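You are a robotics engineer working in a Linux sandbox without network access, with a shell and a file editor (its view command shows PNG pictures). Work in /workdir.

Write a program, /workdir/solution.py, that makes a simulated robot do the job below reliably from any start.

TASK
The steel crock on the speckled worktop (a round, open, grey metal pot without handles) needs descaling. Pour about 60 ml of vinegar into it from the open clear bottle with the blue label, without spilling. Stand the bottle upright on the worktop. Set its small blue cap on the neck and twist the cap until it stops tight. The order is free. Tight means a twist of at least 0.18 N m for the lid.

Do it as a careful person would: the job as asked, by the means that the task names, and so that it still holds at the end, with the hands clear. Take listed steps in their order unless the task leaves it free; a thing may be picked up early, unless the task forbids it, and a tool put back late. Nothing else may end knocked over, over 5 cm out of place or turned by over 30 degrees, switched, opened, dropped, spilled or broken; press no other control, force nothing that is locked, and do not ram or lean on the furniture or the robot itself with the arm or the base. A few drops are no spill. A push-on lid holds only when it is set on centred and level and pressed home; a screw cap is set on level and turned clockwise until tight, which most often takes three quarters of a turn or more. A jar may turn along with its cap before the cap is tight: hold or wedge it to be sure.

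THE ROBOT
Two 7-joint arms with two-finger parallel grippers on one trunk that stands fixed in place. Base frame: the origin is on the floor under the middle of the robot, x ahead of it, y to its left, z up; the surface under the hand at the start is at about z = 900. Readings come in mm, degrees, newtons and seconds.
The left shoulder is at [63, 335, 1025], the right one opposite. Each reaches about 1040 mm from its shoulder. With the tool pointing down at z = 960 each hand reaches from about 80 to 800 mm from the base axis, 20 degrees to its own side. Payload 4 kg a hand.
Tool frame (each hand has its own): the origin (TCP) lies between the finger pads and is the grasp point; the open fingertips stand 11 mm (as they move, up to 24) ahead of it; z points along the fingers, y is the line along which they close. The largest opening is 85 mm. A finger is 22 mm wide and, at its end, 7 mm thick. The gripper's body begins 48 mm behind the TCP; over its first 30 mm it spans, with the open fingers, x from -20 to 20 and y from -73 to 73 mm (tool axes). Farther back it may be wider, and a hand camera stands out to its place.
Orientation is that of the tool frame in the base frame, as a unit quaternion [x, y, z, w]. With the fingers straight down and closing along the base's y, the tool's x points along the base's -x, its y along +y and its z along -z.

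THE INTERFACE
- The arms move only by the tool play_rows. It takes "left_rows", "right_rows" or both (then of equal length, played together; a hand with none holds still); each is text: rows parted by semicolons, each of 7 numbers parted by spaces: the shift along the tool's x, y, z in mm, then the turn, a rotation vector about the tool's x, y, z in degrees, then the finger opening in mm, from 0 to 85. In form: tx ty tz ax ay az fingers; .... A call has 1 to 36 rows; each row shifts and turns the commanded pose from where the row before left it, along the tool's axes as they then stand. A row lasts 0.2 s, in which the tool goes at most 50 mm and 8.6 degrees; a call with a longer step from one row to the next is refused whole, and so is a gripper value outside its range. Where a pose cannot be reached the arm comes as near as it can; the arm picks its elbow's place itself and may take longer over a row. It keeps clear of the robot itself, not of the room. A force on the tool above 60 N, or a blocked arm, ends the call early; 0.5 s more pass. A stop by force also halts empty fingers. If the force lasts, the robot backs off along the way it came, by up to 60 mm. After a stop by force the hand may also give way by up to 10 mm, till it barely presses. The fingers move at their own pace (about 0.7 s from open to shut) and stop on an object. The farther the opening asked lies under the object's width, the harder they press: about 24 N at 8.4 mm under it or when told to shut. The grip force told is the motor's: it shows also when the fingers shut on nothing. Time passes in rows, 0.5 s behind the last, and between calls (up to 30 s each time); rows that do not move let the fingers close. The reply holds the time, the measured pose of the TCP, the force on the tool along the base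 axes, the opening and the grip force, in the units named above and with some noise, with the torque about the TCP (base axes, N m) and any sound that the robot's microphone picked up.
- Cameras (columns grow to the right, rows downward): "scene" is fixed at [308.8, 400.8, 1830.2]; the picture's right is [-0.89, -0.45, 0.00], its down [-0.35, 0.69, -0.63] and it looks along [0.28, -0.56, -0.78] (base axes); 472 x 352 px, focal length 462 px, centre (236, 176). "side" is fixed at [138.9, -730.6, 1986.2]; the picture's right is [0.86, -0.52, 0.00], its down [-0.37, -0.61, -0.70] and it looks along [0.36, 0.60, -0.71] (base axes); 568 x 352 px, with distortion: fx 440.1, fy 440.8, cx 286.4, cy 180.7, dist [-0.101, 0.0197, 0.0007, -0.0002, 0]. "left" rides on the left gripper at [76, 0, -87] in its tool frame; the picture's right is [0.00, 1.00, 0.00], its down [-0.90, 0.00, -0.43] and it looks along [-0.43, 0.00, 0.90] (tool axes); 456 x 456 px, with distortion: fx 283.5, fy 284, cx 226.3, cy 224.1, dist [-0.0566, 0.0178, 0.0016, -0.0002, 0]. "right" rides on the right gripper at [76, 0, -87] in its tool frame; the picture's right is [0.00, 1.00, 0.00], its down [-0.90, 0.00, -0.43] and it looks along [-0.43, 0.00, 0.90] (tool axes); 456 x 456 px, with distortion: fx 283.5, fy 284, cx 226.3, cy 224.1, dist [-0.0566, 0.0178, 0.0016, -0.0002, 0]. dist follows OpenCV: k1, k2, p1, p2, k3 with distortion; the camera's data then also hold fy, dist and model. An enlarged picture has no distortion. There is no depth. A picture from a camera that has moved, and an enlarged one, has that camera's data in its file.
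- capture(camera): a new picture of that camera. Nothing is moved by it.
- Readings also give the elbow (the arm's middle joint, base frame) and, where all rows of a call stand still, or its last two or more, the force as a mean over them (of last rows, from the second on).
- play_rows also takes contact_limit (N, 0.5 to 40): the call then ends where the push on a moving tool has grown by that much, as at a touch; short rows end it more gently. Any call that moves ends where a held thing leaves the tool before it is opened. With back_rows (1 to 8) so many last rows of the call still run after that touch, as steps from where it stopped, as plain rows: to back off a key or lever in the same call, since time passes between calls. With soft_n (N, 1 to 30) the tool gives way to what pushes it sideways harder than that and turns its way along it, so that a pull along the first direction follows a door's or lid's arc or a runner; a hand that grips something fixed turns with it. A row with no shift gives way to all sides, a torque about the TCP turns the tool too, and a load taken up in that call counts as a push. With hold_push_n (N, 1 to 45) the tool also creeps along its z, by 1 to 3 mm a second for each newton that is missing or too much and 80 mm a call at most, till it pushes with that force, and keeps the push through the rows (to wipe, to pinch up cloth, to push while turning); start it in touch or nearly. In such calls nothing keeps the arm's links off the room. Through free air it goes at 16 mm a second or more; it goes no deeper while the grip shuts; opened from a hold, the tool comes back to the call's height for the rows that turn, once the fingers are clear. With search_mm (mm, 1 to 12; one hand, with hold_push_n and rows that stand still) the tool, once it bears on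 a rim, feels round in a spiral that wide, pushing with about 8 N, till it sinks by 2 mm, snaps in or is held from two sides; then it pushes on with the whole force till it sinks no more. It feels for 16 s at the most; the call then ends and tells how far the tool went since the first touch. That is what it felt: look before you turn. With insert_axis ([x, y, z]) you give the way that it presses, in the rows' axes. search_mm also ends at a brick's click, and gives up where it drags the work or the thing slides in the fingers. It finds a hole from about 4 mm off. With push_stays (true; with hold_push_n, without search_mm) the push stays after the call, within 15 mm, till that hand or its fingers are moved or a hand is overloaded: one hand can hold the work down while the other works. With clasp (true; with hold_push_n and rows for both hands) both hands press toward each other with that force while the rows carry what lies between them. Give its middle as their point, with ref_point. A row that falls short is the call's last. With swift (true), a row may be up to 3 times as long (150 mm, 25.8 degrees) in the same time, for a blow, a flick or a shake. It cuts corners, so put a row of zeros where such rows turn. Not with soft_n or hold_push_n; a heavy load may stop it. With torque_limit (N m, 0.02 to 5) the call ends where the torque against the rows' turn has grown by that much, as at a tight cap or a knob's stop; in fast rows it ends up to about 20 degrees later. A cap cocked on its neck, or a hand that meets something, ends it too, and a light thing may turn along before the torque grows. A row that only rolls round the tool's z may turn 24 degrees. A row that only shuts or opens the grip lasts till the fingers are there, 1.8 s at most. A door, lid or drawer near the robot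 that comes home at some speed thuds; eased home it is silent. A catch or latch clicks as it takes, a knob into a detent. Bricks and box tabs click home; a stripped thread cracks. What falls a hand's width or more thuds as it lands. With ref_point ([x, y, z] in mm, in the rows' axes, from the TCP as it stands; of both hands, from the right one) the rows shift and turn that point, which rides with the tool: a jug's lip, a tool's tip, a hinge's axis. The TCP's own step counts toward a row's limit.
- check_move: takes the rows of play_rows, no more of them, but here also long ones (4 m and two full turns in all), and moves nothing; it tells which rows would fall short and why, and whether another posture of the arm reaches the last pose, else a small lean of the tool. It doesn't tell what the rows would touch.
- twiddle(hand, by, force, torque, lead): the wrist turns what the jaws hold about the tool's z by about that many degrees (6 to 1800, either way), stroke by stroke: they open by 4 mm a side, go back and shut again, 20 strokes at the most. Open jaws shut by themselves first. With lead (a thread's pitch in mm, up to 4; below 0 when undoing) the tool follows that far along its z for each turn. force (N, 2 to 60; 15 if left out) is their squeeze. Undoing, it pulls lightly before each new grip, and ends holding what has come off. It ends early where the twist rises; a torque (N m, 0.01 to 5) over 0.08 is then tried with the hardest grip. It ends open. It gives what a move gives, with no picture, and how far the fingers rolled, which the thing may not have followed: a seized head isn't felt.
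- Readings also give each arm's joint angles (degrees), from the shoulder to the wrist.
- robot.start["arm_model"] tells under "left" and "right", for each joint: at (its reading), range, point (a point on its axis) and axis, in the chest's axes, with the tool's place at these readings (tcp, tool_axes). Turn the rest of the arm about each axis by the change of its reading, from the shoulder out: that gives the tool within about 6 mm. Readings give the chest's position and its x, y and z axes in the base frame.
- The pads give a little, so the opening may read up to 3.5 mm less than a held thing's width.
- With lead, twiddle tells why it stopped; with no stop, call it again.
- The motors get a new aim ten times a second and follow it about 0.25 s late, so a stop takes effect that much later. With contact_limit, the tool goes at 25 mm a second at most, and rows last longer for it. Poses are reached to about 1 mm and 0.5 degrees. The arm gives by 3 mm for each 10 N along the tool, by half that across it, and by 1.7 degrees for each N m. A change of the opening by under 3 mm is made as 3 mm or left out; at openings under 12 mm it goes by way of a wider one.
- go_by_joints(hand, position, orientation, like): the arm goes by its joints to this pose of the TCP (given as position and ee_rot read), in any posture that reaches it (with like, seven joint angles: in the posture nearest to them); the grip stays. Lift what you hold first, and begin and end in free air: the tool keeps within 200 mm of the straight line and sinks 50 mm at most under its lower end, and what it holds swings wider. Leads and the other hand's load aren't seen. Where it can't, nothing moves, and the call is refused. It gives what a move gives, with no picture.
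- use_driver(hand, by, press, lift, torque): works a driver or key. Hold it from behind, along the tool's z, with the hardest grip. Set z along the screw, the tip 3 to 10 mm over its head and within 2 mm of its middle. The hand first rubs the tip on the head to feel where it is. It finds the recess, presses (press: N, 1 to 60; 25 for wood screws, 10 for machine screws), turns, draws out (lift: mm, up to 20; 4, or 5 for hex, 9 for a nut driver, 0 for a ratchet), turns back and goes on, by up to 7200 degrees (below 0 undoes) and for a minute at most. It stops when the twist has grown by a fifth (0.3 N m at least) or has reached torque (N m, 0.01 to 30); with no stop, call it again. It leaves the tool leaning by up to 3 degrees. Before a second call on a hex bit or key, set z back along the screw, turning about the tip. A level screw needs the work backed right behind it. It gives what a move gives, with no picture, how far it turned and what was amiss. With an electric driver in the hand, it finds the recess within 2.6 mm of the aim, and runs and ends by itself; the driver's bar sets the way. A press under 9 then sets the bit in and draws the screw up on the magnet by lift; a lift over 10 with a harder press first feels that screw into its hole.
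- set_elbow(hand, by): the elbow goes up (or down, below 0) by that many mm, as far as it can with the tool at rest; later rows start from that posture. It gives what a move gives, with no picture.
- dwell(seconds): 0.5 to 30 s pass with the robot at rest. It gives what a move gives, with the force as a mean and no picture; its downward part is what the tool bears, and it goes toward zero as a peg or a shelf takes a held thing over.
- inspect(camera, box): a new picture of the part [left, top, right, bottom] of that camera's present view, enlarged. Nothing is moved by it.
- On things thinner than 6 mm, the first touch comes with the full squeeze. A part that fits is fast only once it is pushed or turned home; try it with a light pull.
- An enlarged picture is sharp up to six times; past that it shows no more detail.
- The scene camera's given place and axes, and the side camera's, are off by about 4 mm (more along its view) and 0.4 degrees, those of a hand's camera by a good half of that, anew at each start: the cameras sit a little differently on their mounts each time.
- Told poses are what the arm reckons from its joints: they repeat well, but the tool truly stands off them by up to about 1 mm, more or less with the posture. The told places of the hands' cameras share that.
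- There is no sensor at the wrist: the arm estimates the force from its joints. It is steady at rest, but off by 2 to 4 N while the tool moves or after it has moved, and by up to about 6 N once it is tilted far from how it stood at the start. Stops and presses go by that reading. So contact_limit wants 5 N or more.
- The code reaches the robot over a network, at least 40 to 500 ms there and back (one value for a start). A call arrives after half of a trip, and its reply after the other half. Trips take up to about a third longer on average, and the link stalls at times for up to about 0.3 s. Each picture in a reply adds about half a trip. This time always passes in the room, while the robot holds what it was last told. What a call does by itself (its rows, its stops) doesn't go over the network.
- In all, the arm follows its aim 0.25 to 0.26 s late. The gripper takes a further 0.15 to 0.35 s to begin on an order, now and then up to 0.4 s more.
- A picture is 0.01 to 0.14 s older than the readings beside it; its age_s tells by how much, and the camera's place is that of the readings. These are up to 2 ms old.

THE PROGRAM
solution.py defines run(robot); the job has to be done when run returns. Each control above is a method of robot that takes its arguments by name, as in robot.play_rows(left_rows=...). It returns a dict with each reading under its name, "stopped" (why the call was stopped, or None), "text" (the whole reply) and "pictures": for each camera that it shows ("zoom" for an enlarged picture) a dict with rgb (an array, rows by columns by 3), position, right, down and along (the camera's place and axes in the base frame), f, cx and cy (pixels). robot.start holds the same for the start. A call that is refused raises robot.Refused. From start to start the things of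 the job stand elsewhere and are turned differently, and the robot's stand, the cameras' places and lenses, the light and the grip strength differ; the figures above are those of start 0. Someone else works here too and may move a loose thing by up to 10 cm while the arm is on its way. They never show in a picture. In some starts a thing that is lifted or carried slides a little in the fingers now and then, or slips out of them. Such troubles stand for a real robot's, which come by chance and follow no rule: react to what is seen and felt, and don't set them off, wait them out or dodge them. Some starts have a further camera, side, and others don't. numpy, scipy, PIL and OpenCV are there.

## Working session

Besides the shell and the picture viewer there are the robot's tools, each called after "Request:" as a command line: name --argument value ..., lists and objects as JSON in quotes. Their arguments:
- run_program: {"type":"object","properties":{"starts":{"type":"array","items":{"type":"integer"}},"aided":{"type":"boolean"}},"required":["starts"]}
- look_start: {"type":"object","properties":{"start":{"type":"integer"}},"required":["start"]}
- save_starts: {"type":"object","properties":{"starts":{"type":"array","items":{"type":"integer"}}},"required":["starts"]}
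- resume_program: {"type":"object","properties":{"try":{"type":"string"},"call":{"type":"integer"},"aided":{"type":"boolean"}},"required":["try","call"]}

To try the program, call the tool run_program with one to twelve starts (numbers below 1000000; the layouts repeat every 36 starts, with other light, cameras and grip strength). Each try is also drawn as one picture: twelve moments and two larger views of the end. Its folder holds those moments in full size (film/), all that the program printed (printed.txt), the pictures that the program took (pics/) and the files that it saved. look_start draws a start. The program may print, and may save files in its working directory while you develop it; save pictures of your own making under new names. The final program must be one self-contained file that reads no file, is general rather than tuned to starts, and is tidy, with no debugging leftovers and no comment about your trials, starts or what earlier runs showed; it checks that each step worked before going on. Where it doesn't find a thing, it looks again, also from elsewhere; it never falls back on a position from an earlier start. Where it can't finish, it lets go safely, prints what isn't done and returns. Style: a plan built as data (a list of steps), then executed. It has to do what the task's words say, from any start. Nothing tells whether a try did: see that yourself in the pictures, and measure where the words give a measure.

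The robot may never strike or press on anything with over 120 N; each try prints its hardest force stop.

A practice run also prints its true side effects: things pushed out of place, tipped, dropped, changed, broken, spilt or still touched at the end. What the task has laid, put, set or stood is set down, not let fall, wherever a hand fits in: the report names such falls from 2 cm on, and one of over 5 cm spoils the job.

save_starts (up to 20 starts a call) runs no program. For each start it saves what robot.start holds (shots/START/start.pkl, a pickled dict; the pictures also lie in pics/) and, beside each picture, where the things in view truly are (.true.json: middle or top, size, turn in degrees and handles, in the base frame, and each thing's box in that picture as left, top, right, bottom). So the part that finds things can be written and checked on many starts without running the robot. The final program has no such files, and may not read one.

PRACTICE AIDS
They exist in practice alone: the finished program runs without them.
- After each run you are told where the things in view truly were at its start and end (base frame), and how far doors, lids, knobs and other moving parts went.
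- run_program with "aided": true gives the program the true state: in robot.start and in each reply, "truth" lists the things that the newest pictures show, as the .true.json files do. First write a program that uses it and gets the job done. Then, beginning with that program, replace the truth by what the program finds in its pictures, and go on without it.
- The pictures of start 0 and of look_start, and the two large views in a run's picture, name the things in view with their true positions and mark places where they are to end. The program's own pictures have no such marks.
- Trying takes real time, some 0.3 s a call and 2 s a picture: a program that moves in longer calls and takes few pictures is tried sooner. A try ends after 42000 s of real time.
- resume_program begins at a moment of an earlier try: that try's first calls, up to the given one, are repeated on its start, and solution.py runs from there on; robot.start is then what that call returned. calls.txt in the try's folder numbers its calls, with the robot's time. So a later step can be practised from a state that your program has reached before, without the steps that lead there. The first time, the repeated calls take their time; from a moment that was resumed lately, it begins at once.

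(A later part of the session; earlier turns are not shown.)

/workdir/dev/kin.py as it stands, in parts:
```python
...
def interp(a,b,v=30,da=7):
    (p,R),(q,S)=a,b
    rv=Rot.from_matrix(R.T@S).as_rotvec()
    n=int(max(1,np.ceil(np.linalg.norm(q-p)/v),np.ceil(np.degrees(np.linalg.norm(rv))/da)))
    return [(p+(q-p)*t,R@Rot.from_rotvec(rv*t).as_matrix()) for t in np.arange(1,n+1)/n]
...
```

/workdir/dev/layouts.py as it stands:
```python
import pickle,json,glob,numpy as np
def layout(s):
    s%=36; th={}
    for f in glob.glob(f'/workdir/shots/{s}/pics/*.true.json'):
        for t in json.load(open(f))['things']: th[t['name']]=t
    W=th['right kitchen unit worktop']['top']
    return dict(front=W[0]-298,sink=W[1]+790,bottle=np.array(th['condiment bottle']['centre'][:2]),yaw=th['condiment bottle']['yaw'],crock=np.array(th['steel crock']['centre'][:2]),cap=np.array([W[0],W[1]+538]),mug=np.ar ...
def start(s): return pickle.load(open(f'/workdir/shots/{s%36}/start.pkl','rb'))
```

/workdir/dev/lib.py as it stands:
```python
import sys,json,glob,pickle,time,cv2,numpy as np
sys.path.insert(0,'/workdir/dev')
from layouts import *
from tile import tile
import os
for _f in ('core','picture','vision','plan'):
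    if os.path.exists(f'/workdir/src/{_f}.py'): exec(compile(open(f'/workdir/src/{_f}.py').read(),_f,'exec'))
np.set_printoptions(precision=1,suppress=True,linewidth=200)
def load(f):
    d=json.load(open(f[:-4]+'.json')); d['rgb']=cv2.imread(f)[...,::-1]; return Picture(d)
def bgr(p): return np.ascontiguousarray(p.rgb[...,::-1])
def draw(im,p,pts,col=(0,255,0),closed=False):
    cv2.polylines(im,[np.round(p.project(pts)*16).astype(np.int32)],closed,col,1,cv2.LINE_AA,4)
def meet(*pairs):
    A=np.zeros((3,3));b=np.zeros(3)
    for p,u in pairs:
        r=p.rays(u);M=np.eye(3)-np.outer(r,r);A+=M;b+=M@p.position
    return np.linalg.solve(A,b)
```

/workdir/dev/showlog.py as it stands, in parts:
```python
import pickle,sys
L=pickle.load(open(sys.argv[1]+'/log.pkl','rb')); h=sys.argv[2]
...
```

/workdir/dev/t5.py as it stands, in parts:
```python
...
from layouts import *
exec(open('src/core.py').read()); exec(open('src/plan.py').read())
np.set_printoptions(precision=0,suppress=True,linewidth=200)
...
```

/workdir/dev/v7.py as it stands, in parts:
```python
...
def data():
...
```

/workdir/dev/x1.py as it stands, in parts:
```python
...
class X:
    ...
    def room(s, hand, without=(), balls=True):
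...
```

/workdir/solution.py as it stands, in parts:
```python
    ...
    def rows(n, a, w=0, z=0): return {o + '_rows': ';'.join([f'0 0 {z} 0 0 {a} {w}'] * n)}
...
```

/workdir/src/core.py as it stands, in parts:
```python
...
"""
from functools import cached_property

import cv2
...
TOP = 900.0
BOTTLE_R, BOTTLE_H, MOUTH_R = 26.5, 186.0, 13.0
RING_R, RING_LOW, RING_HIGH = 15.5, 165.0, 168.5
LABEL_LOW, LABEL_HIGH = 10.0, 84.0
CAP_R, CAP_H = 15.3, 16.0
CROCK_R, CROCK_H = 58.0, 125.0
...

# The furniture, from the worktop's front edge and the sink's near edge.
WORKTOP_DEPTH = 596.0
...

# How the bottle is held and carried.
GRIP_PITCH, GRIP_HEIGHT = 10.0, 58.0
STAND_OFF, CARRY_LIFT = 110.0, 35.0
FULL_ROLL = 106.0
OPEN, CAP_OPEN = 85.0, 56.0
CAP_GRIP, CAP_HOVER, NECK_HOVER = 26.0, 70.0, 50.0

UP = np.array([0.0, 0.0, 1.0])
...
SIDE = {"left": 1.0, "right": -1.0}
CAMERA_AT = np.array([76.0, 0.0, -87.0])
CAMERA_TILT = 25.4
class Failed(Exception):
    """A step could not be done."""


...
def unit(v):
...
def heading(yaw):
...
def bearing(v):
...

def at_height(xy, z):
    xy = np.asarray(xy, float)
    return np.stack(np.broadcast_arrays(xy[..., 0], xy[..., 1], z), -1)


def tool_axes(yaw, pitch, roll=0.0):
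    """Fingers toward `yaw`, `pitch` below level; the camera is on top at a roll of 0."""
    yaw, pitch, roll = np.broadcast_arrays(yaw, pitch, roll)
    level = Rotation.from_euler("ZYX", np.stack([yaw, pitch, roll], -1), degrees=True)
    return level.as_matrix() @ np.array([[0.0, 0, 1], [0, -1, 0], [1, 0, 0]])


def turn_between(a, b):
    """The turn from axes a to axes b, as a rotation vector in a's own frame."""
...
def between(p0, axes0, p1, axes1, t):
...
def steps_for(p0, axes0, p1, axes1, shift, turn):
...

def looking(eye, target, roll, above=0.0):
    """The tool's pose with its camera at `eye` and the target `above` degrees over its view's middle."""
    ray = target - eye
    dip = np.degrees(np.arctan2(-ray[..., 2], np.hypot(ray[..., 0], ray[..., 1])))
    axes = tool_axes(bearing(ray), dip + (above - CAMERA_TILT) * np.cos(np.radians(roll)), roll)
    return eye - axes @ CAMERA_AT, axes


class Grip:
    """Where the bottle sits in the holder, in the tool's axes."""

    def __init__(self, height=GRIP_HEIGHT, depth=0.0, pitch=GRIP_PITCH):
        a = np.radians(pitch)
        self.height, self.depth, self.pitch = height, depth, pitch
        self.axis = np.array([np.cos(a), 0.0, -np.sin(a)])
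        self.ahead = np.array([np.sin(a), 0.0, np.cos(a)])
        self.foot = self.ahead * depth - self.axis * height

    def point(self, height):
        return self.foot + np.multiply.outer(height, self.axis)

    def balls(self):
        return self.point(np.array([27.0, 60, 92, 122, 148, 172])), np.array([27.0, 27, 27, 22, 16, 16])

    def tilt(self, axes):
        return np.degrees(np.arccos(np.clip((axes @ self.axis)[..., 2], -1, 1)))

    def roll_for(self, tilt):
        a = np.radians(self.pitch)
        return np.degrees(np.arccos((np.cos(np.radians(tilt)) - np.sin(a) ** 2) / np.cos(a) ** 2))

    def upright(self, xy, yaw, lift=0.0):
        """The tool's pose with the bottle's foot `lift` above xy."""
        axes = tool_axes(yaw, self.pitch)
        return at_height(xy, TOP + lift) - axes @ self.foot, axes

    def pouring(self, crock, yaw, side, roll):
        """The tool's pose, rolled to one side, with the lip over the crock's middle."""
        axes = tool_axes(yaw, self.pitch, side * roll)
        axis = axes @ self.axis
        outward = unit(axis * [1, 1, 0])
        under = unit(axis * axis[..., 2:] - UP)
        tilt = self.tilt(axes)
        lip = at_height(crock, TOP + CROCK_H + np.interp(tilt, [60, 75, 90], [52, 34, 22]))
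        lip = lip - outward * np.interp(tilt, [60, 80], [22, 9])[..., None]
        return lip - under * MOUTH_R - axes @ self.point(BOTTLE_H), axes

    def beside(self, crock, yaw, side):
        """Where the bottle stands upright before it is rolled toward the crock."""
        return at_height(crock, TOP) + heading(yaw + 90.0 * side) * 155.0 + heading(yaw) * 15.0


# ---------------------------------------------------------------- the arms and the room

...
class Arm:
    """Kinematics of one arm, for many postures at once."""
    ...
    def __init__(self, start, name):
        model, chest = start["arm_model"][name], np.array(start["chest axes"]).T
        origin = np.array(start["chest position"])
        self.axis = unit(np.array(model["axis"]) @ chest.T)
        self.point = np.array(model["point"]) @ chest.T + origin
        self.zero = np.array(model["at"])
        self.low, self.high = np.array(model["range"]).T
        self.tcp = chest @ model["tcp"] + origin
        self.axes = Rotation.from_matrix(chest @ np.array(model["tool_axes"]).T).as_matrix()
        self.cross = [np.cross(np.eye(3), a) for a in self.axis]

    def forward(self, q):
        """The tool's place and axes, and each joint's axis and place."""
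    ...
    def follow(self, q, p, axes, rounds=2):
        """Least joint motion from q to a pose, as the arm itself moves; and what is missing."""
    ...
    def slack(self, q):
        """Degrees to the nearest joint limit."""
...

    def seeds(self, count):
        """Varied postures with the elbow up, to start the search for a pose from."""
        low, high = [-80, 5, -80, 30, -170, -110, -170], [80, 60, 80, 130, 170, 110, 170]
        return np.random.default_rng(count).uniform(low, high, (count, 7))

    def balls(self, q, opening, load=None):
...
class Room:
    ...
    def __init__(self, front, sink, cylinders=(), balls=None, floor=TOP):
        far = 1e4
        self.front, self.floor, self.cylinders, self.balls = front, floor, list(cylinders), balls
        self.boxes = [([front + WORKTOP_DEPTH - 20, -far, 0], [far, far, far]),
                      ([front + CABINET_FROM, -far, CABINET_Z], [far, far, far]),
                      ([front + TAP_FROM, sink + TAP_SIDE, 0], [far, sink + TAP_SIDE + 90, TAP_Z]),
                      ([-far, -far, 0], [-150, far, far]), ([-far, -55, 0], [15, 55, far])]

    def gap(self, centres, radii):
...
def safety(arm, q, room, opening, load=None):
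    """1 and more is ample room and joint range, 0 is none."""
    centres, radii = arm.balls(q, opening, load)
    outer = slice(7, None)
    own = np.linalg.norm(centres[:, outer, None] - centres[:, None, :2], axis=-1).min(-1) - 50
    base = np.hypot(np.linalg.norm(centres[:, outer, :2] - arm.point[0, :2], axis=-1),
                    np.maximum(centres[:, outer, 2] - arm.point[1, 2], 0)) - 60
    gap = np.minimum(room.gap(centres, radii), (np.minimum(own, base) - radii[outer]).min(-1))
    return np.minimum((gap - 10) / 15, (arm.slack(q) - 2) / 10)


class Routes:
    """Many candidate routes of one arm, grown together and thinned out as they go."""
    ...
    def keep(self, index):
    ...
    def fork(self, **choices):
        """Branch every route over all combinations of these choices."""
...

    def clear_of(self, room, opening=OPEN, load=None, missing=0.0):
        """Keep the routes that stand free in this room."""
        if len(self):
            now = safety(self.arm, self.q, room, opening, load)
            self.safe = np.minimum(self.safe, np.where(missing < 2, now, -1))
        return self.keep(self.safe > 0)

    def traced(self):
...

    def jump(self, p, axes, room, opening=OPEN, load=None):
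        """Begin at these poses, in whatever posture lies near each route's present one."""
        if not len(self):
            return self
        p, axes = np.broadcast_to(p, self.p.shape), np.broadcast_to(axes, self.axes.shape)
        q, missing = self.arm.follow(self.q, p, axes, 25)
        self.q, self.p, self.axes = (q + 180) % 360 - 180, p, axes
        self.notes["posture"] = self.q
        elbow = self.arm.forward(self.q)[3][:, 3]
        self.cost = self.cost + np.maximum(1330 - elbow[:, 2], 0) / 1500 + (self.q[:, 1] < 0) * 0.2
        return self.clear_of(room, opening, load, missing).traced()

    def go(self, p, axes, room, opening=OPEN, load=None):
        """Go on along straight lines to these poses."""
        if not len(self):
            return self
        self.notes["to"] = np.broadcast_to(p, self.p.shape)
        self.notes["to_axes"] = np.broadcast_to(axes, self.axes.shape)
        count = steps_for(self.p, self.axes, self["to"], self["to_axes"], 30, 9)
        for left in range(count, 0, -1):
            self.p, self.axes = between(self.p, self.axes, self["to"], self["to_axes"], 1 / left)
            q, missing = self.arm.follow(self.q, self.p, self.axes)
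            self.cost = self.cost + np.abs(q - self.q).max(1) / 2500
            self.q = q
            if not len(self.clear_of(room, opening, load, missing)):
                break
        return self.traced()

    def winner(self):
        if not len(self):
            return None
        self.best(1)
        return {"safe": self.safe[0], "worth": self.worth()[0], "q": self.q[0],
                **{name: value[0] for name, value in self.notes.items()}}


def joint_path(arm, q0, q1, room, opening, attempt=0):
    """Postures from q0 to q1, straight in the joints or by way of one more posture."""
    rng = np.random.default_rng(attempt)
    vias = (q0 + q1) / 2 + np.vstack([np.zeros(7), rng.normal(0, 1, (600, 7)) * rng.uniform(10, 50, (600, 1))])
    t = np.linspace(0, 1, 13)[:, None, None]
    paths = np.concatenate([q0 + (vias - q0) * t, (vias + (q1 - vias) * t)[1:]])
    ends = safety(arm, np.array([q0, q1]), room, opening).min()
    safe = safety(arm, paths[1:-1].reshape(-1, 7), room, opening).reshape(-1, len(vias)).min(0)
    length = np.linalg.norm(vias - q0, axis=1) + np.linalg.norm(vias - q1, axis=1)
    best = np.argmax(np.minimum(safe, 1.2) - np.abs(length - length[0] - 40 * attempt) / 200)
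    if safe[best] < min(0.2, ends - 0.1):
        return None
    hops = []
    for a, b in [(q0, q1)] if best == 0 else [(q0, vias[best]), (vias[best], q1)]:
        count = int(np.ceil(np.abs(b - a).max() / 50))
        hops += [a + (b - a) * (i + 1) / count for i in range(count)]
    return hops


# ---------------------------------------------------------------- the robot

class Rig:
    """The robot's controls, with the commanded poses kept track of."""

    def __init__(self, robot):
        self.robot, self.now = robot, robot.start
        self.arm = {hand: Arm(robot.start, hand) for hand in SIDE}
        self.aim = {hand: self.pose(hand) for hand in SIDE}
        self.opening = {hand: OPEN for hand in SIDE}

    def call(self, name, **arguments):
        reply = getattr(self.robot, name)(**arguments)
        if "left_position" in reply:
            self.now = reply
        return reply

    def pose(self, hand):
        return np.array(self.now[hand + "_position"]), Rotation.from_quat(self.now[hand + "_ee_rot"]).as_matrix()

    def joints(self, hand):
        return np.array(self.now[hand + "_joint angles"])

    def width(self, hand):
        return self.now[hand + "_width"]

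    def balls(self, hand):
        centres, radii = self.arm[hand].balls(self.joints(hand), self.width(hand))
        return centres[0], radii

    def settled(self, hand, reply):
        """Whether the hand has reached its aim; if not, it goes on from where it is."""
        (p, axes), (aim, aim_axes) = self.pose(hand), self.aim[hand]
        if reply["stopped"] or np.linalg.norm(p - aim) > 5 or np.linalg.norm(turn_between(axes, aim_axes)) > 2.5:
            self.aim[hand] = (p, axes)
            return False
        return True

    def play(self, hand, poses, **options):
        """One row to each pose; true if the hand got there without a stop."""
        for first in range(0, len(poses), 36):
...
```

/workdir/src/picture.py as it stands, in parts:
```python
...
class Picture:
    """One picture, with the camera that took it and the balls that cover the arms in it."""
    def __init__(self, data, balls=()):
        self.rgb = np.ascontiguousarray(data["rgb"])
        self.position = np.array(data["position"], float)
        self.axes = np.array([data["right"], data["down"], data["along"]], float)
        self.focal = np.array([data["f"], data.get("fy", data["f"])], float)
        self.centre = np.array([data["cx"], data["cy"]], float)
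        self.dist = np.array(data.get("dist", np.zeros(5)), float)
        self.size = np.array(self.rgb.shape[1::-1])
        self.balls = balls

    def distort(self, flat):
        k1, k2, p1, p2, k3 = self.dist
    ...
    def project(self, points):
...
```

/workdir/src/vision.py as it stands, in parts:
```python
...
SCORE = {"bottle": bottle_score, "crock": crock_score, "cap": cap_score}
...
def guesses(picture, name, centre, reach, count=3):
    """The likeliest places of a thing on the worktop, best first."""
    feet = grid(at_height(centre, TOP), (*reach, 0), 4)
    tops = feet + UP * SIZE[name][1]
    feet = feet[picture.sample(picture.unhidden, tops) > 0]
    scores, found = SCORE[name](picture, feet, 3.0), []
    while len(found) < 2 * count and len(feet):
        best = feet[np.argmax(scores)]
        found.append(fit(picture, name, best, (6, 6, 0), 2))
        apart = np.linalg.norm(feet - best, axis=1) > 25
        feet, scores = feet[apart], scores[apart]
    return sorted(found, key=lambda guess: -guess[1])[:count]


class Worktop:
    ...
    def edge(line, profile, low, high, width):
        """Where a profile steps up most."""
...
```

```bash
cd /workdir/dev; python3 -c "
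from lib import *
import collections
for s in range(0,36,3):
    st=start(s); row=[]
    for h in SIDE:
        d=st['pictures'][h]; p=np.array(st[h+'_position']); A=Rotation.from_quat(st[h+'_ee_rot']).as_matrix()
        row.append((p.round().tolist(), (A.T@(np.array(d['position'])-p)).round().tolist(), d['rgb'].shape[:2], d['f'], d['cx'], d['cy']))
    print(s,row, st['chest position'])
"; cd ..; python3 dev/showlog.py runs/010_start25 right 2>&1 | cut -c1-260 | head -24
```

```text
0 [([356.0, 122.0, 1236.0], [76.0, 1.0, -87.0], (456, 456), 283.5, 226.3, 224.1), ([326.0, -187.0, 1236.0], [75.0, -0.0, -86.0], (456, 456), 283.5, 226.3, 224.1)] [-0.1, 0.1, 1025.1]
3 [([374.0, 41.0, 1236.0], [76.0, 0.0, -87.0], (456, 456), 283.5, 226.3, 224.1), ([339.0, -310.0, 1236.0], [75.0, 0.0, -86.0], (456, 456), 283.5, 226.3, 224.1)] [0.1, 0.1, 1024.9]
6 [([341.0, 160.0, 1260.0], [76.0, 0.0, -87.0], (456, 456), 283.5, 226.3, 224.1), ([330.0, -179.0, 1237.0], [75.0, 0.0, -86.0], (456, 456), 283.5, 226.3, 224.1)] [0.1, -0.1, 1024.8]
9 [([366.0, 88.0, 1236.0], [76.0, 0.0, -87.0], (456, 456), 283.5, 226.3, 224.1), ([331.0, -180.0, 1236.0], [75.0, 0.0, -86.0], (456, 456), 283.5, 226.3, 224.1)] [-0.0, -0.2, 1024.8]
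12 [([316.0, 206.0, 1236.0], [75.0, 1.0, -88.0], (456, 456), 283.5, 226.3, 224.1), ([368.0, -81.0, 1236.0], [76.0, -1.0, -86.0], (456, 456), 283.5, 226.3, 224.1)] [-0.0, -0.1, 1024.7]
15 [([342.0, 157.0, 1268.0], [75.0, 1.0, -87.0], (456, 456), 283.5, 226.3, 224.1), ([329.0, -554.0, 1236.0], [76.0, -1.0, -86.0], (456, 456), 283.5, 226.3, 224.1)] [0.1, -0.0, 1024.7]
18 [([354.0, 128.0, 1236.0], [76.0, 1.0, -87.0], (456, 456), 283.5, 226.3, 224.1), ([324.0, -192.0, 1264.0], [75.0, -1.0, -86.0], (456, 456), 283.5, 226.3, 224.1)] [0.0, -0.0, 1024.9]
21 [([366.0, 83.0, 1236.0], [76.0, 0.0, -87.0], (456, 456), 283.5, 226.3, 224.1), ([342.0, -154.0, 1236.0], [75.0, 0.0, -86.0], (456, 456), 283.5, 226.3, 224.1)] [-0.1, -0.1, 1024.6]
24 [([374.0, 335.0, 1129.0], [75.0, 0.0, -87.0], (456, 456), 283.5, 226.3, 224.1), ([262.0, -378.0, 1236.0], [76.0, -0.0, -87.0], (456, 456), 283.5, 226.3, 224.1)] [0.0, 0.0, 1024.8]
27 [([360.0, 109.0, 1236.0], [78.0, 1.0, -86.0], (456, 456), 283.5, 226.3, 224.1), ([339.0, -164.0, 1236.0], [75.0, -1.0, -86.0], (456, 456), 283.5, 226.3, 224.1)] [0.1, 0.1, 1024.9]
30 [([352.0, 134.0, 1257.0], [76.0, -0.0, -87.0], (456, 456), 283.5, 226.3, 224.1), ([331.0, -178.0, 1236.0], [75.0, 0.0, -86.0], (456, 456), 283.5, 226.3, 224.1)] [-0.1, 0.1, 1024.7]
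33 [([338.0, 164.0, 1236.0], [76.0, 1.0, -87.0], (456, 456), 283.5, 226.3, 224.1), ([343.0, -154.0, 1236.0], [76.0, -1.0, -86.0], (456, 456), 283.5, 226.3, 224.1)] [0.1, 0.0, 1024.6]
2 play_ 3.0 [328.2, -405.1, 1270.3] [-0.2, 2.0, 0.6] [-0.57, 0.1, 0.12] 85.2 [([608.0, -126.0, 993.0], 0)]  {'right hand out of reach, approached as far as the arm can': 'row 8 (row 8: joint 6, 7 at its end (1 is at the shoulder); short by 18.0 mm and 0.0 degr
3 go_by 12.8 [328.1, -404.2, 1270.2] [0.1, 1.5, -0.2] [-0.44, 0.03, 0.09] 85.2 [([608.0, -126.0, 993.0], 0)]  
4 play_ 14.5 [328.1, -404.3, 1270.2] [0.0, 1.4, -0.2] [-0.42, 0.01, 0.07] 85.2 [([608.0, -126.0, 993.0], 0)]  
6 play_ 16.1 [328.1, -404.2, 1270.2] [-0.2, 1.3, -0.1] [-0.41, -0.02, 0.07] 85.2 [([608.0, -126.0, 993.0], 0)]  
7 play_ 17.9 [328.1, -404.2, 1270.2] [0.2, 1.3, -0.1] [-0.42, 0.03, 0.07] 85.2 [([608.0, -126.0, 993.0], 0)]  
8 play_ 20.1 [328.1, -404.2, 1270.2] [0.0, 1.4, -0.2] [-0.43, 0.01, 0.07] 85.2 [([608.0, -126.0, 993.0], 0)]  
9 dwell 23.8 [328.1, -404.2, 1270.2] [-0.01, 1.37, -0.21] [-0.43, 0.0, 0.07] 85.2 [([608.0, -126.0, 993.0], 0)]  
12 play_ 27.2 [328.0, -404.2, 1270.2] [0.0, 1.3, -0.1] [-0.42, 0.01, 0.07] 85.2 [([608.0, -126.0, 993.0], 0)]  
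14 play_ 28.9 [328.1, -404.2, 1270.2] [0.02, 1.37, -0.23] [-0.41, 0.02, 0.07] 85.2 [([608.0, -126.0, 993.0], 0)]  
16 play_ 31.1 [328.1, -404.2, 1270.2] [-0.1, 1.4, -0.2] [-0.43, 0.0, 0.07] 85.2 [([608.0, -126.0, 993.0], 0)]  
17 play_ 32.9 [328.1, -404.3, 1270.2] [-0.1, 1.1, -0.3] [-0.39, 0.02, 0.07] 85.2 [([608.0, -126.0, 993.0], 0)]  
18 play_ 34.3 [328.1, -404.2, 1270.2] [-0.1, 1.2, -0.2] [-0.4, 0.02, 0.07] 85.2 [([608.0, -125.0, 993.0], 0)]  
19 play_ 37.0 [328.1, -404.2, 1270.2] [0.5, 1.2, -0.1] [-0.4, 0.07, 0.08] 85.2 [([607.0, -124.0, 993.0], 0)]  
21 play_ 38.7 [328.1, -404.2, 1270.2] [0.44, 1.16, -0.16] [-0.38, 0.06, 0.08] 85.2 [([607.0, -124.0, 993.0], 0)]  
23 play_ 40.9 [328.2, -404.3, 1270.1] [0.6, 1.1, -0.3] [-0.4, 0.08, 0.09] 85.2 [([607.0, -124.0, 993.0], 0)]  
24 play_ 42.7 [328.1, -404.3, 1270.2] [0.6, 1.1, -0.1] [-0.39, 0.09, 0.09] 85.2 [([607.0, -124.0, 993.0], 0)]  
25 play_ 44.2 [328.1, -404.2, 1270.2] [0.5, 1.3, -0.2] [-0.4, 0.07, 0.1] 85.2 [([607.0, -124.0, 993.0], 0)]  
26 play_ 47.2 [328.0, -404.2, 1270.2] [0.3, 1.4, -0.2] [-0.42, 0.04, 0.1] 85.2 [([607.0, -123.0, 993.0], 0)]  
28 play_ 49.5 [328.1, -404.2, 1270.2] [0.25, 1.3, -0.23] [-0.4, 0.03, 0.09] 85.2 [([606.0, -123.0, 993.0], 0)]  
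30 play_ 51.6 [328.1, -404.3, 1270.2] [0.0, 1.3, -0.2] [-0.41, 0.01, 0.08] 85.2 [([606.0, -123.0, 993.0], 0)]  
31 play_ 53.4 [328.1, -404.2, 1270.2] [0.1, 1.6, -0.1] [-0.45, 0.01, 0.08] 85.2 [([606.0, -123.0, 993.0], 0)]  
32 play_ 54.8 [328.1, -404.2, 1270.2] [0.0, 1.4, 0.0] [-0.43, 0.0, 0.08] 85.2 [([606.0, -123.0, 993.0], 0)]  
33 play_ 56.5 [328.2, -404.2, 1270.1] [0.0, 1.5, -0.2] [-0.43, -0.01, 0.08] 85.2 [([607.0, -123.0, 1043.0], 0)]  
35 play_ 61.7 [328.2, -404.3, 1270.1] [-0.1, 1.6, -0.2] [-0.45, -0.01, 0.08] 85.2 [([626.0, -111.0, 1058.0], 60)]  
```

```bash
cd /workdir
mkdir -p bak; cp -r src bak/src_ctx2; python3 - <<'EOF'
import pickle
L=pickle.load(open('/workdir/runs/015_start1124/log.pkl','rb'))
for n,k,r in L:
    if r.get('stopped'): print(n,{a:b for a,b in k.items() if 'rows' not in a},'|',r['stopped'])
import glob
seen=set()
for f in glob.glob('/workdir/runs/*/log.pkl'):
    try: L=pickle.load(open(f,'rb'))
    except Exception as e: continue
    for e in L:
        r=e[2] if isinstance(e,(tuple,list)) and len(e)==3 else {}
        s=r.get('stopped') if isinstance(r,dict) else None
        if s:
            import re
            key=re.sub(r'[-\d.]+','#',s).replace('left hand','H').replace('right hand','H')
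            if key not in seen: seen.add(key); print(f[14:-8],s, r.get('left_width'), r.get('right_width'))
EOF
```

```text
play_rows {'contact_limit': 6} | stopped in row 16 (left hand): the force on the tool changed by as much as was asked; the commanded pose now lies on the row's line, as far along as the tool got
play_rows {'hold_push_n': 6, 'search_mm': 4} | stopped in row 2 (right hand): it sank and bears again, or is held from two sides; the commanded pose is now the measured one
play_rows {'hold_push_n': 4, 'torque_limit': 0.3} | stopped in row 5 (right hand): the torque grew by the amount asked; the commanded pose is now the measured one
play_rows {'hold_push_n': 4, 'torque_limit': 0.3} | stopped in row 2 (right hand): the torque grew by the amount asked; the commanded pose is now the measured one
006_start25 stopped in row 6 (left hand): the held thing left the tool; the commanded pose is now the measured one 30.9 85.2
015_start1510 stopped in row 13 (left hand): the force on the tool changed by as much as was asked; the commanded pose now lies on the row's line, as far along as the tool got 50.5 85.1
015_start1510 stopped in row 2 (right hand): it sank and bears again, or is held from two sides; the commanded pose is now the measured one 50.5 31.2
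015_start1510 stopped in row 4 (right hand): the torque grew by the amount asked; the commanded pose is now the measured one 50.5 31.5
015_start1392 stopped in row 4 (left hand): the arm was blocked; the commanded pose is now the measured one 52.0 85.2
014_start7312 the twist at the wrist rose to the torque asked for 51.5 46.4
014_start396 the grip shut on nothing 50.8 0.0
014_start396 the jaws are shut, and hold nothing 50.8 0.0
```

```bash
cd /workdir; python3 - <<'EOF'
import re
s=open('src/core.py').read()

def sub(old,new):
    global s
    assert s.count(old)==1,(s.count(old),old)
    s=s.replace(old,new)

sub('''from functools import cached_property
''','''from collections import Counter, namedtuple
from functools import cached_property
''')
sub('''LABEL_LOW, LABEL_HIGH = 10.0, 84.0
CAP_R''','''LABEL_HIGH = 84.0
CAP_R''')
sub('''# The furniture''','''# The cap's lower edge over the worktop: on the bottle's rim, and sunk onto the thread.
CAP_ON_RIM, CAP_SEATED = BOTTLE_H, 175.0

# The vinegar: ml in the upright bottle by level, and ml that stay in it by tilt.
WANTED_ML = 60.0
ML_BY_LEVEL = [10, 44, 116], [0, 66, 206]
TILT_BY_ML = [0, 2, 7, 14, 31, 41, 61, 98, 134, 168, 192, 206], [102, 100, 98.3, 96, 93.5, 92, 90, 87, 84, 81, 78, 75]

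# The furniture''')
sub('''# How the bottle is held and carried.
GRIP_PITCH, GRIP_HEIGHT = 10.0, 58.0
STAND_OFF, CARRY_LIFT = 110.0, 35.0
FULL_ROLL = 106.0
OPEN, CAP_OPEN = 85.0, 56.0
CAP_GRIP, CAP_HOVER, NECK_HOVER = 26.0, 70.0, 50.0
''','''# How the bottle and the cap are held and carried.
GRIP_PITCH, GRIP_HEIGHT = 10.0, 58.0
LOW_LIFT, HIGH_LIFT = 35.0, CROCK_H + 30
READY_ROLL, FULL_ROLL = 60.0, 106.0
OPEN, CAP_OPEN, CAP_LOOSE, SHUT = 85.0, 56.0, 44.0, 0.0
CAP_HOVER, STROKE = 45.0, 120.0
''')
sub('''    """A step could not be done."""
''','''    """A step could not be done; `back` names the step to go on from, if not the usual one."""

    def __init__(self, why, back=None):
        super().__init__(why)
        self.back = back
''')
sub('''def at_height(xy, z):''','''def apart(a, b):
    """The level distance between places."""
    return np.hypot(a[..., 0] - b[..., 0], a[..., 1] - b[..., 1])


def at_height(xy, z):''')
sub('''    yaw, pitch, roll = np.broadcast_arrays(yaw, pitch, roll)
    level = Rotation.from_euler("ZYX", np.stack([yaw, pitch, roll], -1), degrees=True)
    return level.as_matrix() @ np.array([[0.0, 0, 1], [0, -1, 0], [1, 0, 0]])
''','''    pitch, roll = np.radians(pitch)[..., None], np.radians(roll)[..., None]
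    z = heading(yaw) * np.cos(pitch) - UP * np.sin(pitch)
    top = heading(yaw) * np.sin(pitch) + UP * np.cos(pitch)
    x = top * np.cos(roll) + np.cross(z, top) * np.sin(roll)
    return np.stack(np.broadcast_arrays(x, np.cross(z, x), z), -1)
''')
sub('''def looking(eye, target, roll, above=0.0):
    """The tool's pose with its camera at `eye` and the target `above` degrees over its view's middle."""
    ray = target - eye
    dip = np.degrees(np.arctan2(-ray[..., 2], np.hypot(ray[..., 0], ray[..., 1])))
    axes = tool_axes(bearing(ray), dip + (above - CAMERA_TILT) * np.cos(np.radians(roll)), roll)
    return eye - axes @ CAMERA_AT, axes
''','''def looking(eye, target, roll):
    """The tool's pose with its camera at `eye` and the target in view, well clear of the fingers."""
    dip = np.degrees(np.arctan2(eye[..., 2] - target[..., 2], apart(eye, target)))
    axes = tool_axes(bearing(target - eye), dip + (15 - CAMERA_TILT) * np.cos(np.radians(roll)), roll)
    return eye - axes @ CAMERA_AT, axes
''')
a=s.index('class Grip:'); b=s.index('# ---------------------------------------------------------------- the arms')
s=s[:a]+'''class Grip:
    """Where the bottle sits in the holder, and the holder's poses that follow from it."""
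    AXIS = tool_axes(0.0, GRIP_PITCH).T @ UP

    def __init__(self, height=GRIP_HEIGHT):
        self.height = height

    def point(self, height):
        """A point on the bottle's axis, in the tool's frame."""
        return np.multiply.outer(height - self.height, self.AXIS)

    def balls(self):
        return self.point(np.array([27.0, 60, 92, 122, 148, 172])), np.array([27.0, 27, 27, 22, 16, 16])

    def roll_for(self, tilt):
        lean = np.radians(GRIP_PITCH)
        return np.degrees(np.arccos((np.cos(np.radians(tilt)) - np.sin(lean) ** 2) / np.cos(lean) ** 2))

    def upright(self, xy, yaw, lift=0.0, back=0.0):
        """The pose with the bottle's foot `lift` above xy, or `back` from there."""
        return at_height(xy, TOP + lift + self.height) - heading(yaw) * back, tool_axes(yaw, GRIP_PITCH)

    def approach(self, xy, yaw):
        """The open hand's way to a standing bottle: high and far, near, before it, round it."""
        return [self.upright(xy, yaw, lift, back) for lift, back in ((165, 110), (95, 55), (0, 55), (0, 0))]

    def carry(self, p, axes, xy, yaw, lift):
        """The way from a pose to over xy, with the bottle's foot `lift` above the worktop."""
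        return [self.upright(p, bearing(axes[..., 2]), lift), self.upright(xy, yaw, lift)]

    def beside(self, crock, yaw, side):
        """Where the bottle is upright before it is rolled toward the crock."""
        return crock + heading(yaw + 90.0 * side) * 155.0 + heading(yaw) * 15.0

    def pouring(self, crock, yaw, side, roll):
        """The pose, rolled to one side, with the lip over the crock's middle."""
        axes = tool_axes(yaw, GRIP_PITCH, side * roll)
        axis = axes @ self.AXIS
        outward = unit(axis * [1, 1, 0])
        under = unit(axis * axis[..., 2:] - UP)
        tilt = np.degrees(np.arccos(axis[..., 2]))
        lip = at_height(crock, TOP + CROCK_H + np.interp(tilt, [60, 75, 90], [52, 34, 22]))
        lip = lip - outward * np.interp(tilt, [60, 80], [22, 9])[..., None]
        return lip - under * MOUTH_R - axes @ self.point(BOTTLE_H), axes


def pinching(foot, yaw, pitch=90.0):
    """The helper's pose round a level cap, with the fingertips just over its lower edge."""
    axes = tool_axes(yaw, pitch)
    return foot + UP * (9.5 + 11 * np.abs(np.cos(np.radians(pitch))))[..., None] - 15 * axes[..., 2], axes


def over_ring(bottle, yaw, pitch):
    """The helper's pose from which the ring on the bottle's neck shows beside the held cap."""
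    axes = tool_axes(yaw, pitch)
    return at_height(bottle, TOP + RING_HIGH) - axes @ [15.0, 0.0, 78.0], axes


'''+s[b:]
sub('''    def seeds(self, count):
        """Varied postures with the elbow up, to start the search for a pose from."""
        low, high = [-80, 5, -80, 30, -170, -110, -170], [80, 60, 80, 130, 170, 110, 170]
        return np.random.default_rng(count).uniform(low, high, (count, 7))
''','''    def seeds(self, count):
        """Varied postures with the elbow up, to start the search for a pose from."""
        low, high = [-80, 5, -80, 30, -170, -110, -170], [80, 60, 80, 130, 170, 110, 170]
        return self.random.uniform(low, high, (count, 7))
''')
sub('''        self.cross = [np.cross(np.eye(3), a) for a in self.axis]
''','''        self.cross = [np.cross(np.eye(3), a) for a in self.axis]
        self.random = np.random.default_rng(0)
''')
sub('''                      ([-far, -far, 0], [-150, far, far]), ([-far, -55, 0], [15, 55, far])]
''','''                      ([-far, -far, 0], [-150, far, far]), ([-far, -55, 0], [15, 55, far]),
                      ([-far, -60, 1460], [45, 60, far])]
''')
sub('''    return np.minimum((gap - 10) / 15, (arm.slack(q) - 2) / 10)
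''','''    reach = apart(centres[:, outer], arm.point[0]).max(-1)
    return np.min([(gap - 10) / 15, (arm.slack(q) - 2) / 10, (950 - reach) / 60], 0)
''')
a=s.index('    def go(self, p, axes, room'); b=s.index('    def winner(self)')
s=s[:a]+'''    def go(self, goals, room, opening=OPEN, load=None):
        """Go on along straight lines through the goals."""
        self.notes["to"] = np.stack([np.broadcast_to(p, self.p.shape) for p, _ in goals], 1)
        self.notes["to_axes"] = np.stack([np.broadcast_to(axes, self.axes.shape) for _, axes in goals], 1)
        for leg in range(len(goals)):
            left = steps_for(self.p, self.axes, self["to"][:, leg], self["to_axes"][:, leg], 30, 9) if len(self) else 0
            while left and len(self):
                self.p, self.axes = between(self.p, self.axes, self["to"][:, leg], self["to_axes"][:, leg], 1 / left)
                q, missing = self.arm.follow(self.q, self.p, self.axes)
                self.cost = self.cost + np.abs(q - self.q).max(1) / 2500
                self.q, left = q, left - 1
                self.clear_of(room, opening, load, missing)
            self.traced()
        return self

'''+s[b:]
sub('''    def jump(self, p, axes, room, opening=OPEN, load=None):''','''    def jump(self, p, axes, room, opening=OPEN):''')
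sub('''        return self.clear_of(room, opening, load, missing).traced()''','''        return self.clear_of(room, opening, None, missing).traced()''')
sub('''    def clear_of(self, room, opening=OPEN, load=None, missing=0.0):
        """Keep the routes that stand free in this room."""
        if len(self):
            now = safety(self.arm, self.q, room, opening, load)
            self.safe = np.minimum(self.safe, np.where(missing < 2, now, -1))
        return self.keep(self.safe > 0)
''','''    def clear_of(self, room, opening, load, missing):
        """Keep the routes that have reached their pose and stand free in this room."""
        self.safe = np.minimum(self.safe, np.where(missing < 2, safety(self.arm, self.q, room, opening, load), -1))
        return self.keep(self.safe > 0)
''')
sub('''    rng = np.random.default_rng(attempt)
    vias''','''    rng = arm.random
    vias''')
a=s.index('# ---------------------------------------------------------------- the robot')
rig='''
# ---------------------------------------------------------------- the robot

class Rig:
    """The robot's controls, in terms of poses in the base frame."""

    def __init__(self, robot):
        self.robot, self.now = robot, robot.start
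        self.arm = {hand: Arm(robot.start, hand) for hand in SIDE}
        self.opening = {hand: OPEN for hand in SIDE}
        self.first = {hand: (Picture(robot.start["pictures"][hand]), self.pose(hand)) for hand in SIDE}

    def call(self, name, **arguments):
        try:
            reply = getattr(self.robot, name)(**arguments)
        except self.robot.Refused as refusal:
            raise Failed(f"{name} was refused: {refusal}") from refusal
        if "left_position" in reply:
            self.now = reply
        return reply

    def pose(self, hand):
        return np.array(self.now[hand + "_position"]), Rotation.from_quat(self.now[hand + "_ee_rot"]).as_matrix()

    def joints(self, hand):
        return np.array(self.now[hand + "_joint angles"])

    def width(self, hand):
        return self.now[hand + "_width"]

    def balls(self, hand):
        centres, radii = self.arm[hand].balls(self.joints(hand), self.width(hand))
        return centres[0], radii

    def is_at(self, hand, p, axes, within=5.0):
        """Whether the hand stands within so many mm, and half as many degrees, of a pose."""
        now, now_axes = self.pose(hand)
        return max(np.linalg.norm(now - p), 2 * np.linalg.norm(turn_between(now_axes, axes))) < within

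    def play(self, hand, poses, **options):
        """One row to each pose; gives the reason for a stop, or None."""
        for first in range(0, len(poses), 36):
            rows, (last, last_axes) = [], self.pose(hand)
            for p, axes in poses[first:first + 36]:
                row = [*(last_axes.T @ (p - last)), *turn_between(last_axes, axes), self.opening[hand]]
                rows.append(" ".join(f"{value:.3f}" for value in row))
                last, last_axes = p, axes
            stopped = self.call("play_rows", **{hand + "_rows": ";".join(rows)}, **options)["stopped"]
            if stopped:
                return stopped
        return None

    def slide(self, hand, *goals, shift=25.0, turn=6.0, **options):
        """Straight lines through the goals, at most `shift` mm and `turn` degrees a row."""
        poses, last = [], self.pose(hand)
        for goal in goals:
            count = steps_for(*last, *goal, shift, turn)
            poses += [between(*last, *goal, (i + 1) / count) for i in range(count)]
            last = goal
        return self.play(hand, poses, **options)

    def move(self, hand, *goals, **pace):
        """Like slide, but the hand has to arrive."""
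        stopped = self.slide(hand, *goals, **pace)
        if not stopped and not self.is_at(hand, *goals[-1], within=2):
            stopped = self.slide(hand, goals[-1], **pace)
        if stopped or not self.is_at(hand, *goals[-1]):
            raise Failed(stopped or f"the {hand} hand fell short")

    def fingers(self, hand, opening):
        self.opening[hand] = opening
        self.play(hand, [self.pose(hand)])

    def holds(self, hand, radius):
        """Whether the fingers are shut on something round of this radius."""
        return self.opening[hand] == SHUT and -5 < self.width(hand) - 2 * radius < 4

    def hop(self, hand, q):
        p, axes = (value[0] for value in self.arm[hand].forward(q)[:2])
        orientation = Rotation.from_matrix(axes).as_quat().tolist()
        try:
            self.call("go_by_joints", hand=hand, position=p.tolist(), orientation=orientation, like=q.tolist())
        except Failed:
            return False
        return self.is_at(hand, p, axes)

    def swing(self, hand, q, room):
        """Take the empty hand to a posture along a free way in the joints."""
        for attempt in range(3):
            hops = joint_path(self.arm[hand], self.joints(hand), q, room, self.width(hand), attempt)
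            if hops and all(self.hop(hand, hop) for hop in hops):
                return True
        return False

    def capture(self, hand):
        return Picture(self.call("capture", camera=hand)["pictures"][hand], [self.balls(h) for h in SIDE])

    def close_up(self, hand, target, radius):
        """An enlarged picture of what lies within `radius` of a point."""
        (view, (first, first_axes)), (p, axes) = self.first[hand], self.pose(hand)
        target = first + first_axes @ axes.T @ (target - p)
        half = np.clip(radius * view.focal[0] / max((target - view.position) @ view.axes[2], 1), 36, 200)
        middle = np.clip(view.project(target), half, view.size - half)
        box = [round(v) for v in (*(middle - half), *(middle + half))]
        return Picture(self.call("inspect", camera=hand, box=box)["pictures"]["zoom"])
'''
s=s[:a].rstrip('\n')+'\n'
open('src/core.py','w').write(s)
open('src/rig.py','w').write('\n'+rig)

p=open('src/picture.py').read()
p=p.replace('''        self.rgb = np.ascontiguousarray(data["rgb"])
''','''        self.data, self.balls = data, list(balls)
        self.rgb = np.ascontiguousarray(data["rgb"])
''').replace('''        self.balls = balls

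''','''
    def hiding(self, balls):
        """The same picture, with what lies behind further balls left out."""
        return Picture(self.data, self.balls + balls)

''')
open('src/picture.py','w').write('\n'+p)
v=open('src/vision.py').read()
v=v.replace('''        apart = np.linalg.norm(feet - best, axis=1) > 25
        feet, scores = feet[apart], scores[apart]
''','''        others = apart(feet, best) > 25
        feet, scores = feet[others], scores[others]
''').replace('''    scores, found = SCORE[name](picture, feet, 3.0), []
''','''    scores, found = SCORE[name](picture, feet, 3.0), []
''')
open('src/vision.py','w').write(v)
EOF
cat > src/plan.py <<'EOF'


# ---------------------------------------------------------------- planning

def plan_view(arm, q, side, target, room):
    """The handiest posture with the camera about `side` mm to its own side, looking at the target."""
    side_of_arm = np.sign(arm.point[0, 1])
    eyes = [(x, side_of_arm * (side + off), z, abs(off) / 400 + abs(x - 325) / 600)
            for x in (250, 325, 400) for off in (-70, 0, 70) for z in (1320, 1390)]
    routes = Routes(arm, np.vstack([q, arm.seeds(14)])).fork(eye=eyes, roll=[0, 180])
    routes.jump(*looking(routes["eye"][:, :3], target, routes["roll"]), room)
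    routes.cost += routes["eye"][:, 3] + np.abs(routes.q - q).sum(1) / 1500
    return routes.winner()


def plan_grasp(arm, bottle, room):
    """Routes that come down before the bottle, slide round it and lift it."""
    routes = Routes(arm, arm.seeds(40)).fork(grasp_yaw=np.arange(-135, 136, 15))
    routes.jump(*Grip().approach(bottle, routes["grasp_yaw"])[0], room)
    routes.go(Grip().approach(bottle, routes["grasp_yaw"])[1:], room)
    return routes.go([(routes.p + UP * LOW_LIFT, routes.axes)], room, 2 * BOTTLE_R)


def plan_carry(routes, grip, goal, room):
    """Grow routes that carry the bottle over goal(routes), low down where the way is free."""
    routes.fork(lift=[LOW_LIFT, HIGH_LIFT])
    routes.keep(np.abs(routes["yaw"] - bearing(routes.axes[..., 2])) < 110)
    routes.cost += (routes["lift"] - LOW_LIFT) / 400
    way = grip.carry(routes.p, routes.axes, goal(routes), routes["yaw"], routes["lift"])
    return routes.go(way, room, 2 * BOTTLE_R, grip.balls())


def plan_pour(routes, grip, crock, room):
    """Grow routes that carry the bottle beside the crock, pour and come upright again."""
    def beside(routes):
        return grip.beside(crock, routes["yaw"], routes["side"])

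    plan_carry(routes.fork(yaw=np.arange(-120, 121, 15), side=[-1, 1]), grip, beside, room)
    routes.cost += 0.4 * (beside(routes)[:, 1] > room.sink - BOTTLE_R)
    way = [grip.pouring(crock, routes["yaw"], routes["side"], roll) for roll in (READY_ROLL, FULL_ROLL, READY_ROLL)]
    return routes.go(way + [grip.upright(beside(routes), routes["yaw"], LOW_LIFT)], room, 2 * BOTTLE_R, grip.balls())


def plan_set_down(routes, grip, spots, room):
    """Grow routes that stand the bottle on one of the spots (x, y, cost) and draw back from it."""
    routes.fork(spot=spots, yaw=np.arange(-135, 136, 15))
    routes.cost += routes["spot"][:, 2]
    plan_carry(routes, grip, lambda routes: routes["spot"], room)
    routes.go([grip.upright(routes["spot"], routes["yaw"])], room)
    routes.notes["holding"] = routes.q
    return routes.go(Grip().approach(routes["spot"], routes["yaw"])[-2::-1], room)


def plan_fetch(arm, cap, room):
    """Routes that come down on the cap and lift it, with the hand upright if it can be."""
    routes = Routes(arm, arm.seeds(12)).fork(yaw=np.arange(-180, 180, 30), pitch=[90, 78, 102, 66, 114], veer=[-45, 0, 45])
    routes.cost += np.abs(routes["veer"]) / 500 + np.abs(routes["pitch"] - 90) / 80
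    routes.notes["above"] = at_height(cap, TOP + 215) + heading(bearing(arm.point[0] - cap) + routes["veer"]) * 140
    routes.jump(routes["above"], tool_axes(routes["yaw"], routes["pitch"]), room, CAP_OPEN)
    p, axes = pinching(cap, routes["yaw"], routes["pitch"])
    way = [p + UP * CAP_HOVER, p + UP * 8, p + UP * CAP_HOVER, routes["above"]]
    return routes.go([(point, axes) for point in way], room, CAP_OPEN)


def plan_twist(routes, bottle, room):
    """Grow routes that set the cap on the neck, with room for the wrist to roll through a stroke."""
    routes.fork(swivel=np.arange(-120, 121, 30))
    yaw, pitch = routes["yaw"] + routes["swivel"], routes["pitch"]
    routes.notes["neck_yaw"] = yaw
    p, axes = over_ring(bottle, yaw, pitch)
    neck = at_height(bottle, TOP + CAP_SEATED)
    way = [(at_height(routes.p, p[:, 2]), routes.axes), (p, axes), pinching(neck, yaw, pitch)]
    way += [pinching(neck + UP * 15, yaw + turn) for turn in (0, STROKE)]
    return routes.go(way, room, CAP_OPEN)
EOF
cat > build.sh <<'EOF'
#!/bin/sh
cd /workdir; cat src/core.py src/picture.py src/vision.py src/rig.py src/plan.py src/steps.py "$@" > solution.py
EOF
chmod +x build.sh
sed -i 's/self.front, self.floor, self.cylinders, self.balls = front, floor, list(cylinders), balls/self.front, self.sink, self.floor, self.cylinders, self.balls = front, sink, floor, list(cylinders), balls/' src/core.py
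sed -i "s/('core','picture','vision','plan')/('core','picture','vision','rig','plan','steps')/" dev/lib.py
cd dev; python3 -c "
from lib import *
def old(yaw,pitch,roll):
    level = Rotation.from_euler('ZYX', np.stack([yaw, pitch, roll], -1), degrees=True)
    return level.as_matrix() @ np.array([[0.0, 0, 1], [0, -1, 0], [1, 0, 0]])
r=np.random.default_rng(0).uniform(-180,180,(3,50))
print(np.abs(old(*r)-tool_axes(*r)).max(), tool_axes(np.zeros(0),10.).shape, tool_axes(0.,10.,np.zeros(3)).shape, Grip.AXIS*100)
print(pinching(np.array([0,0,0.]),0.,66.), pinching(np.array([0,0,0.]),np.zeros(2))[0])
"
```

```text
4.440892098500626e-16 (0, 3, 3) (3, 3, 3) [ 98.5   0.  -17.4]
(array([-6.1,  0. , 27.7]), array([[ 0.9,  0. ,  0.4],
       [ 0. , -1. ,  0. ],
       [ 0.4,  0. , -0.9]])) [[-0.   0.  24.5]
 [-0.   0.  24.5]]
```

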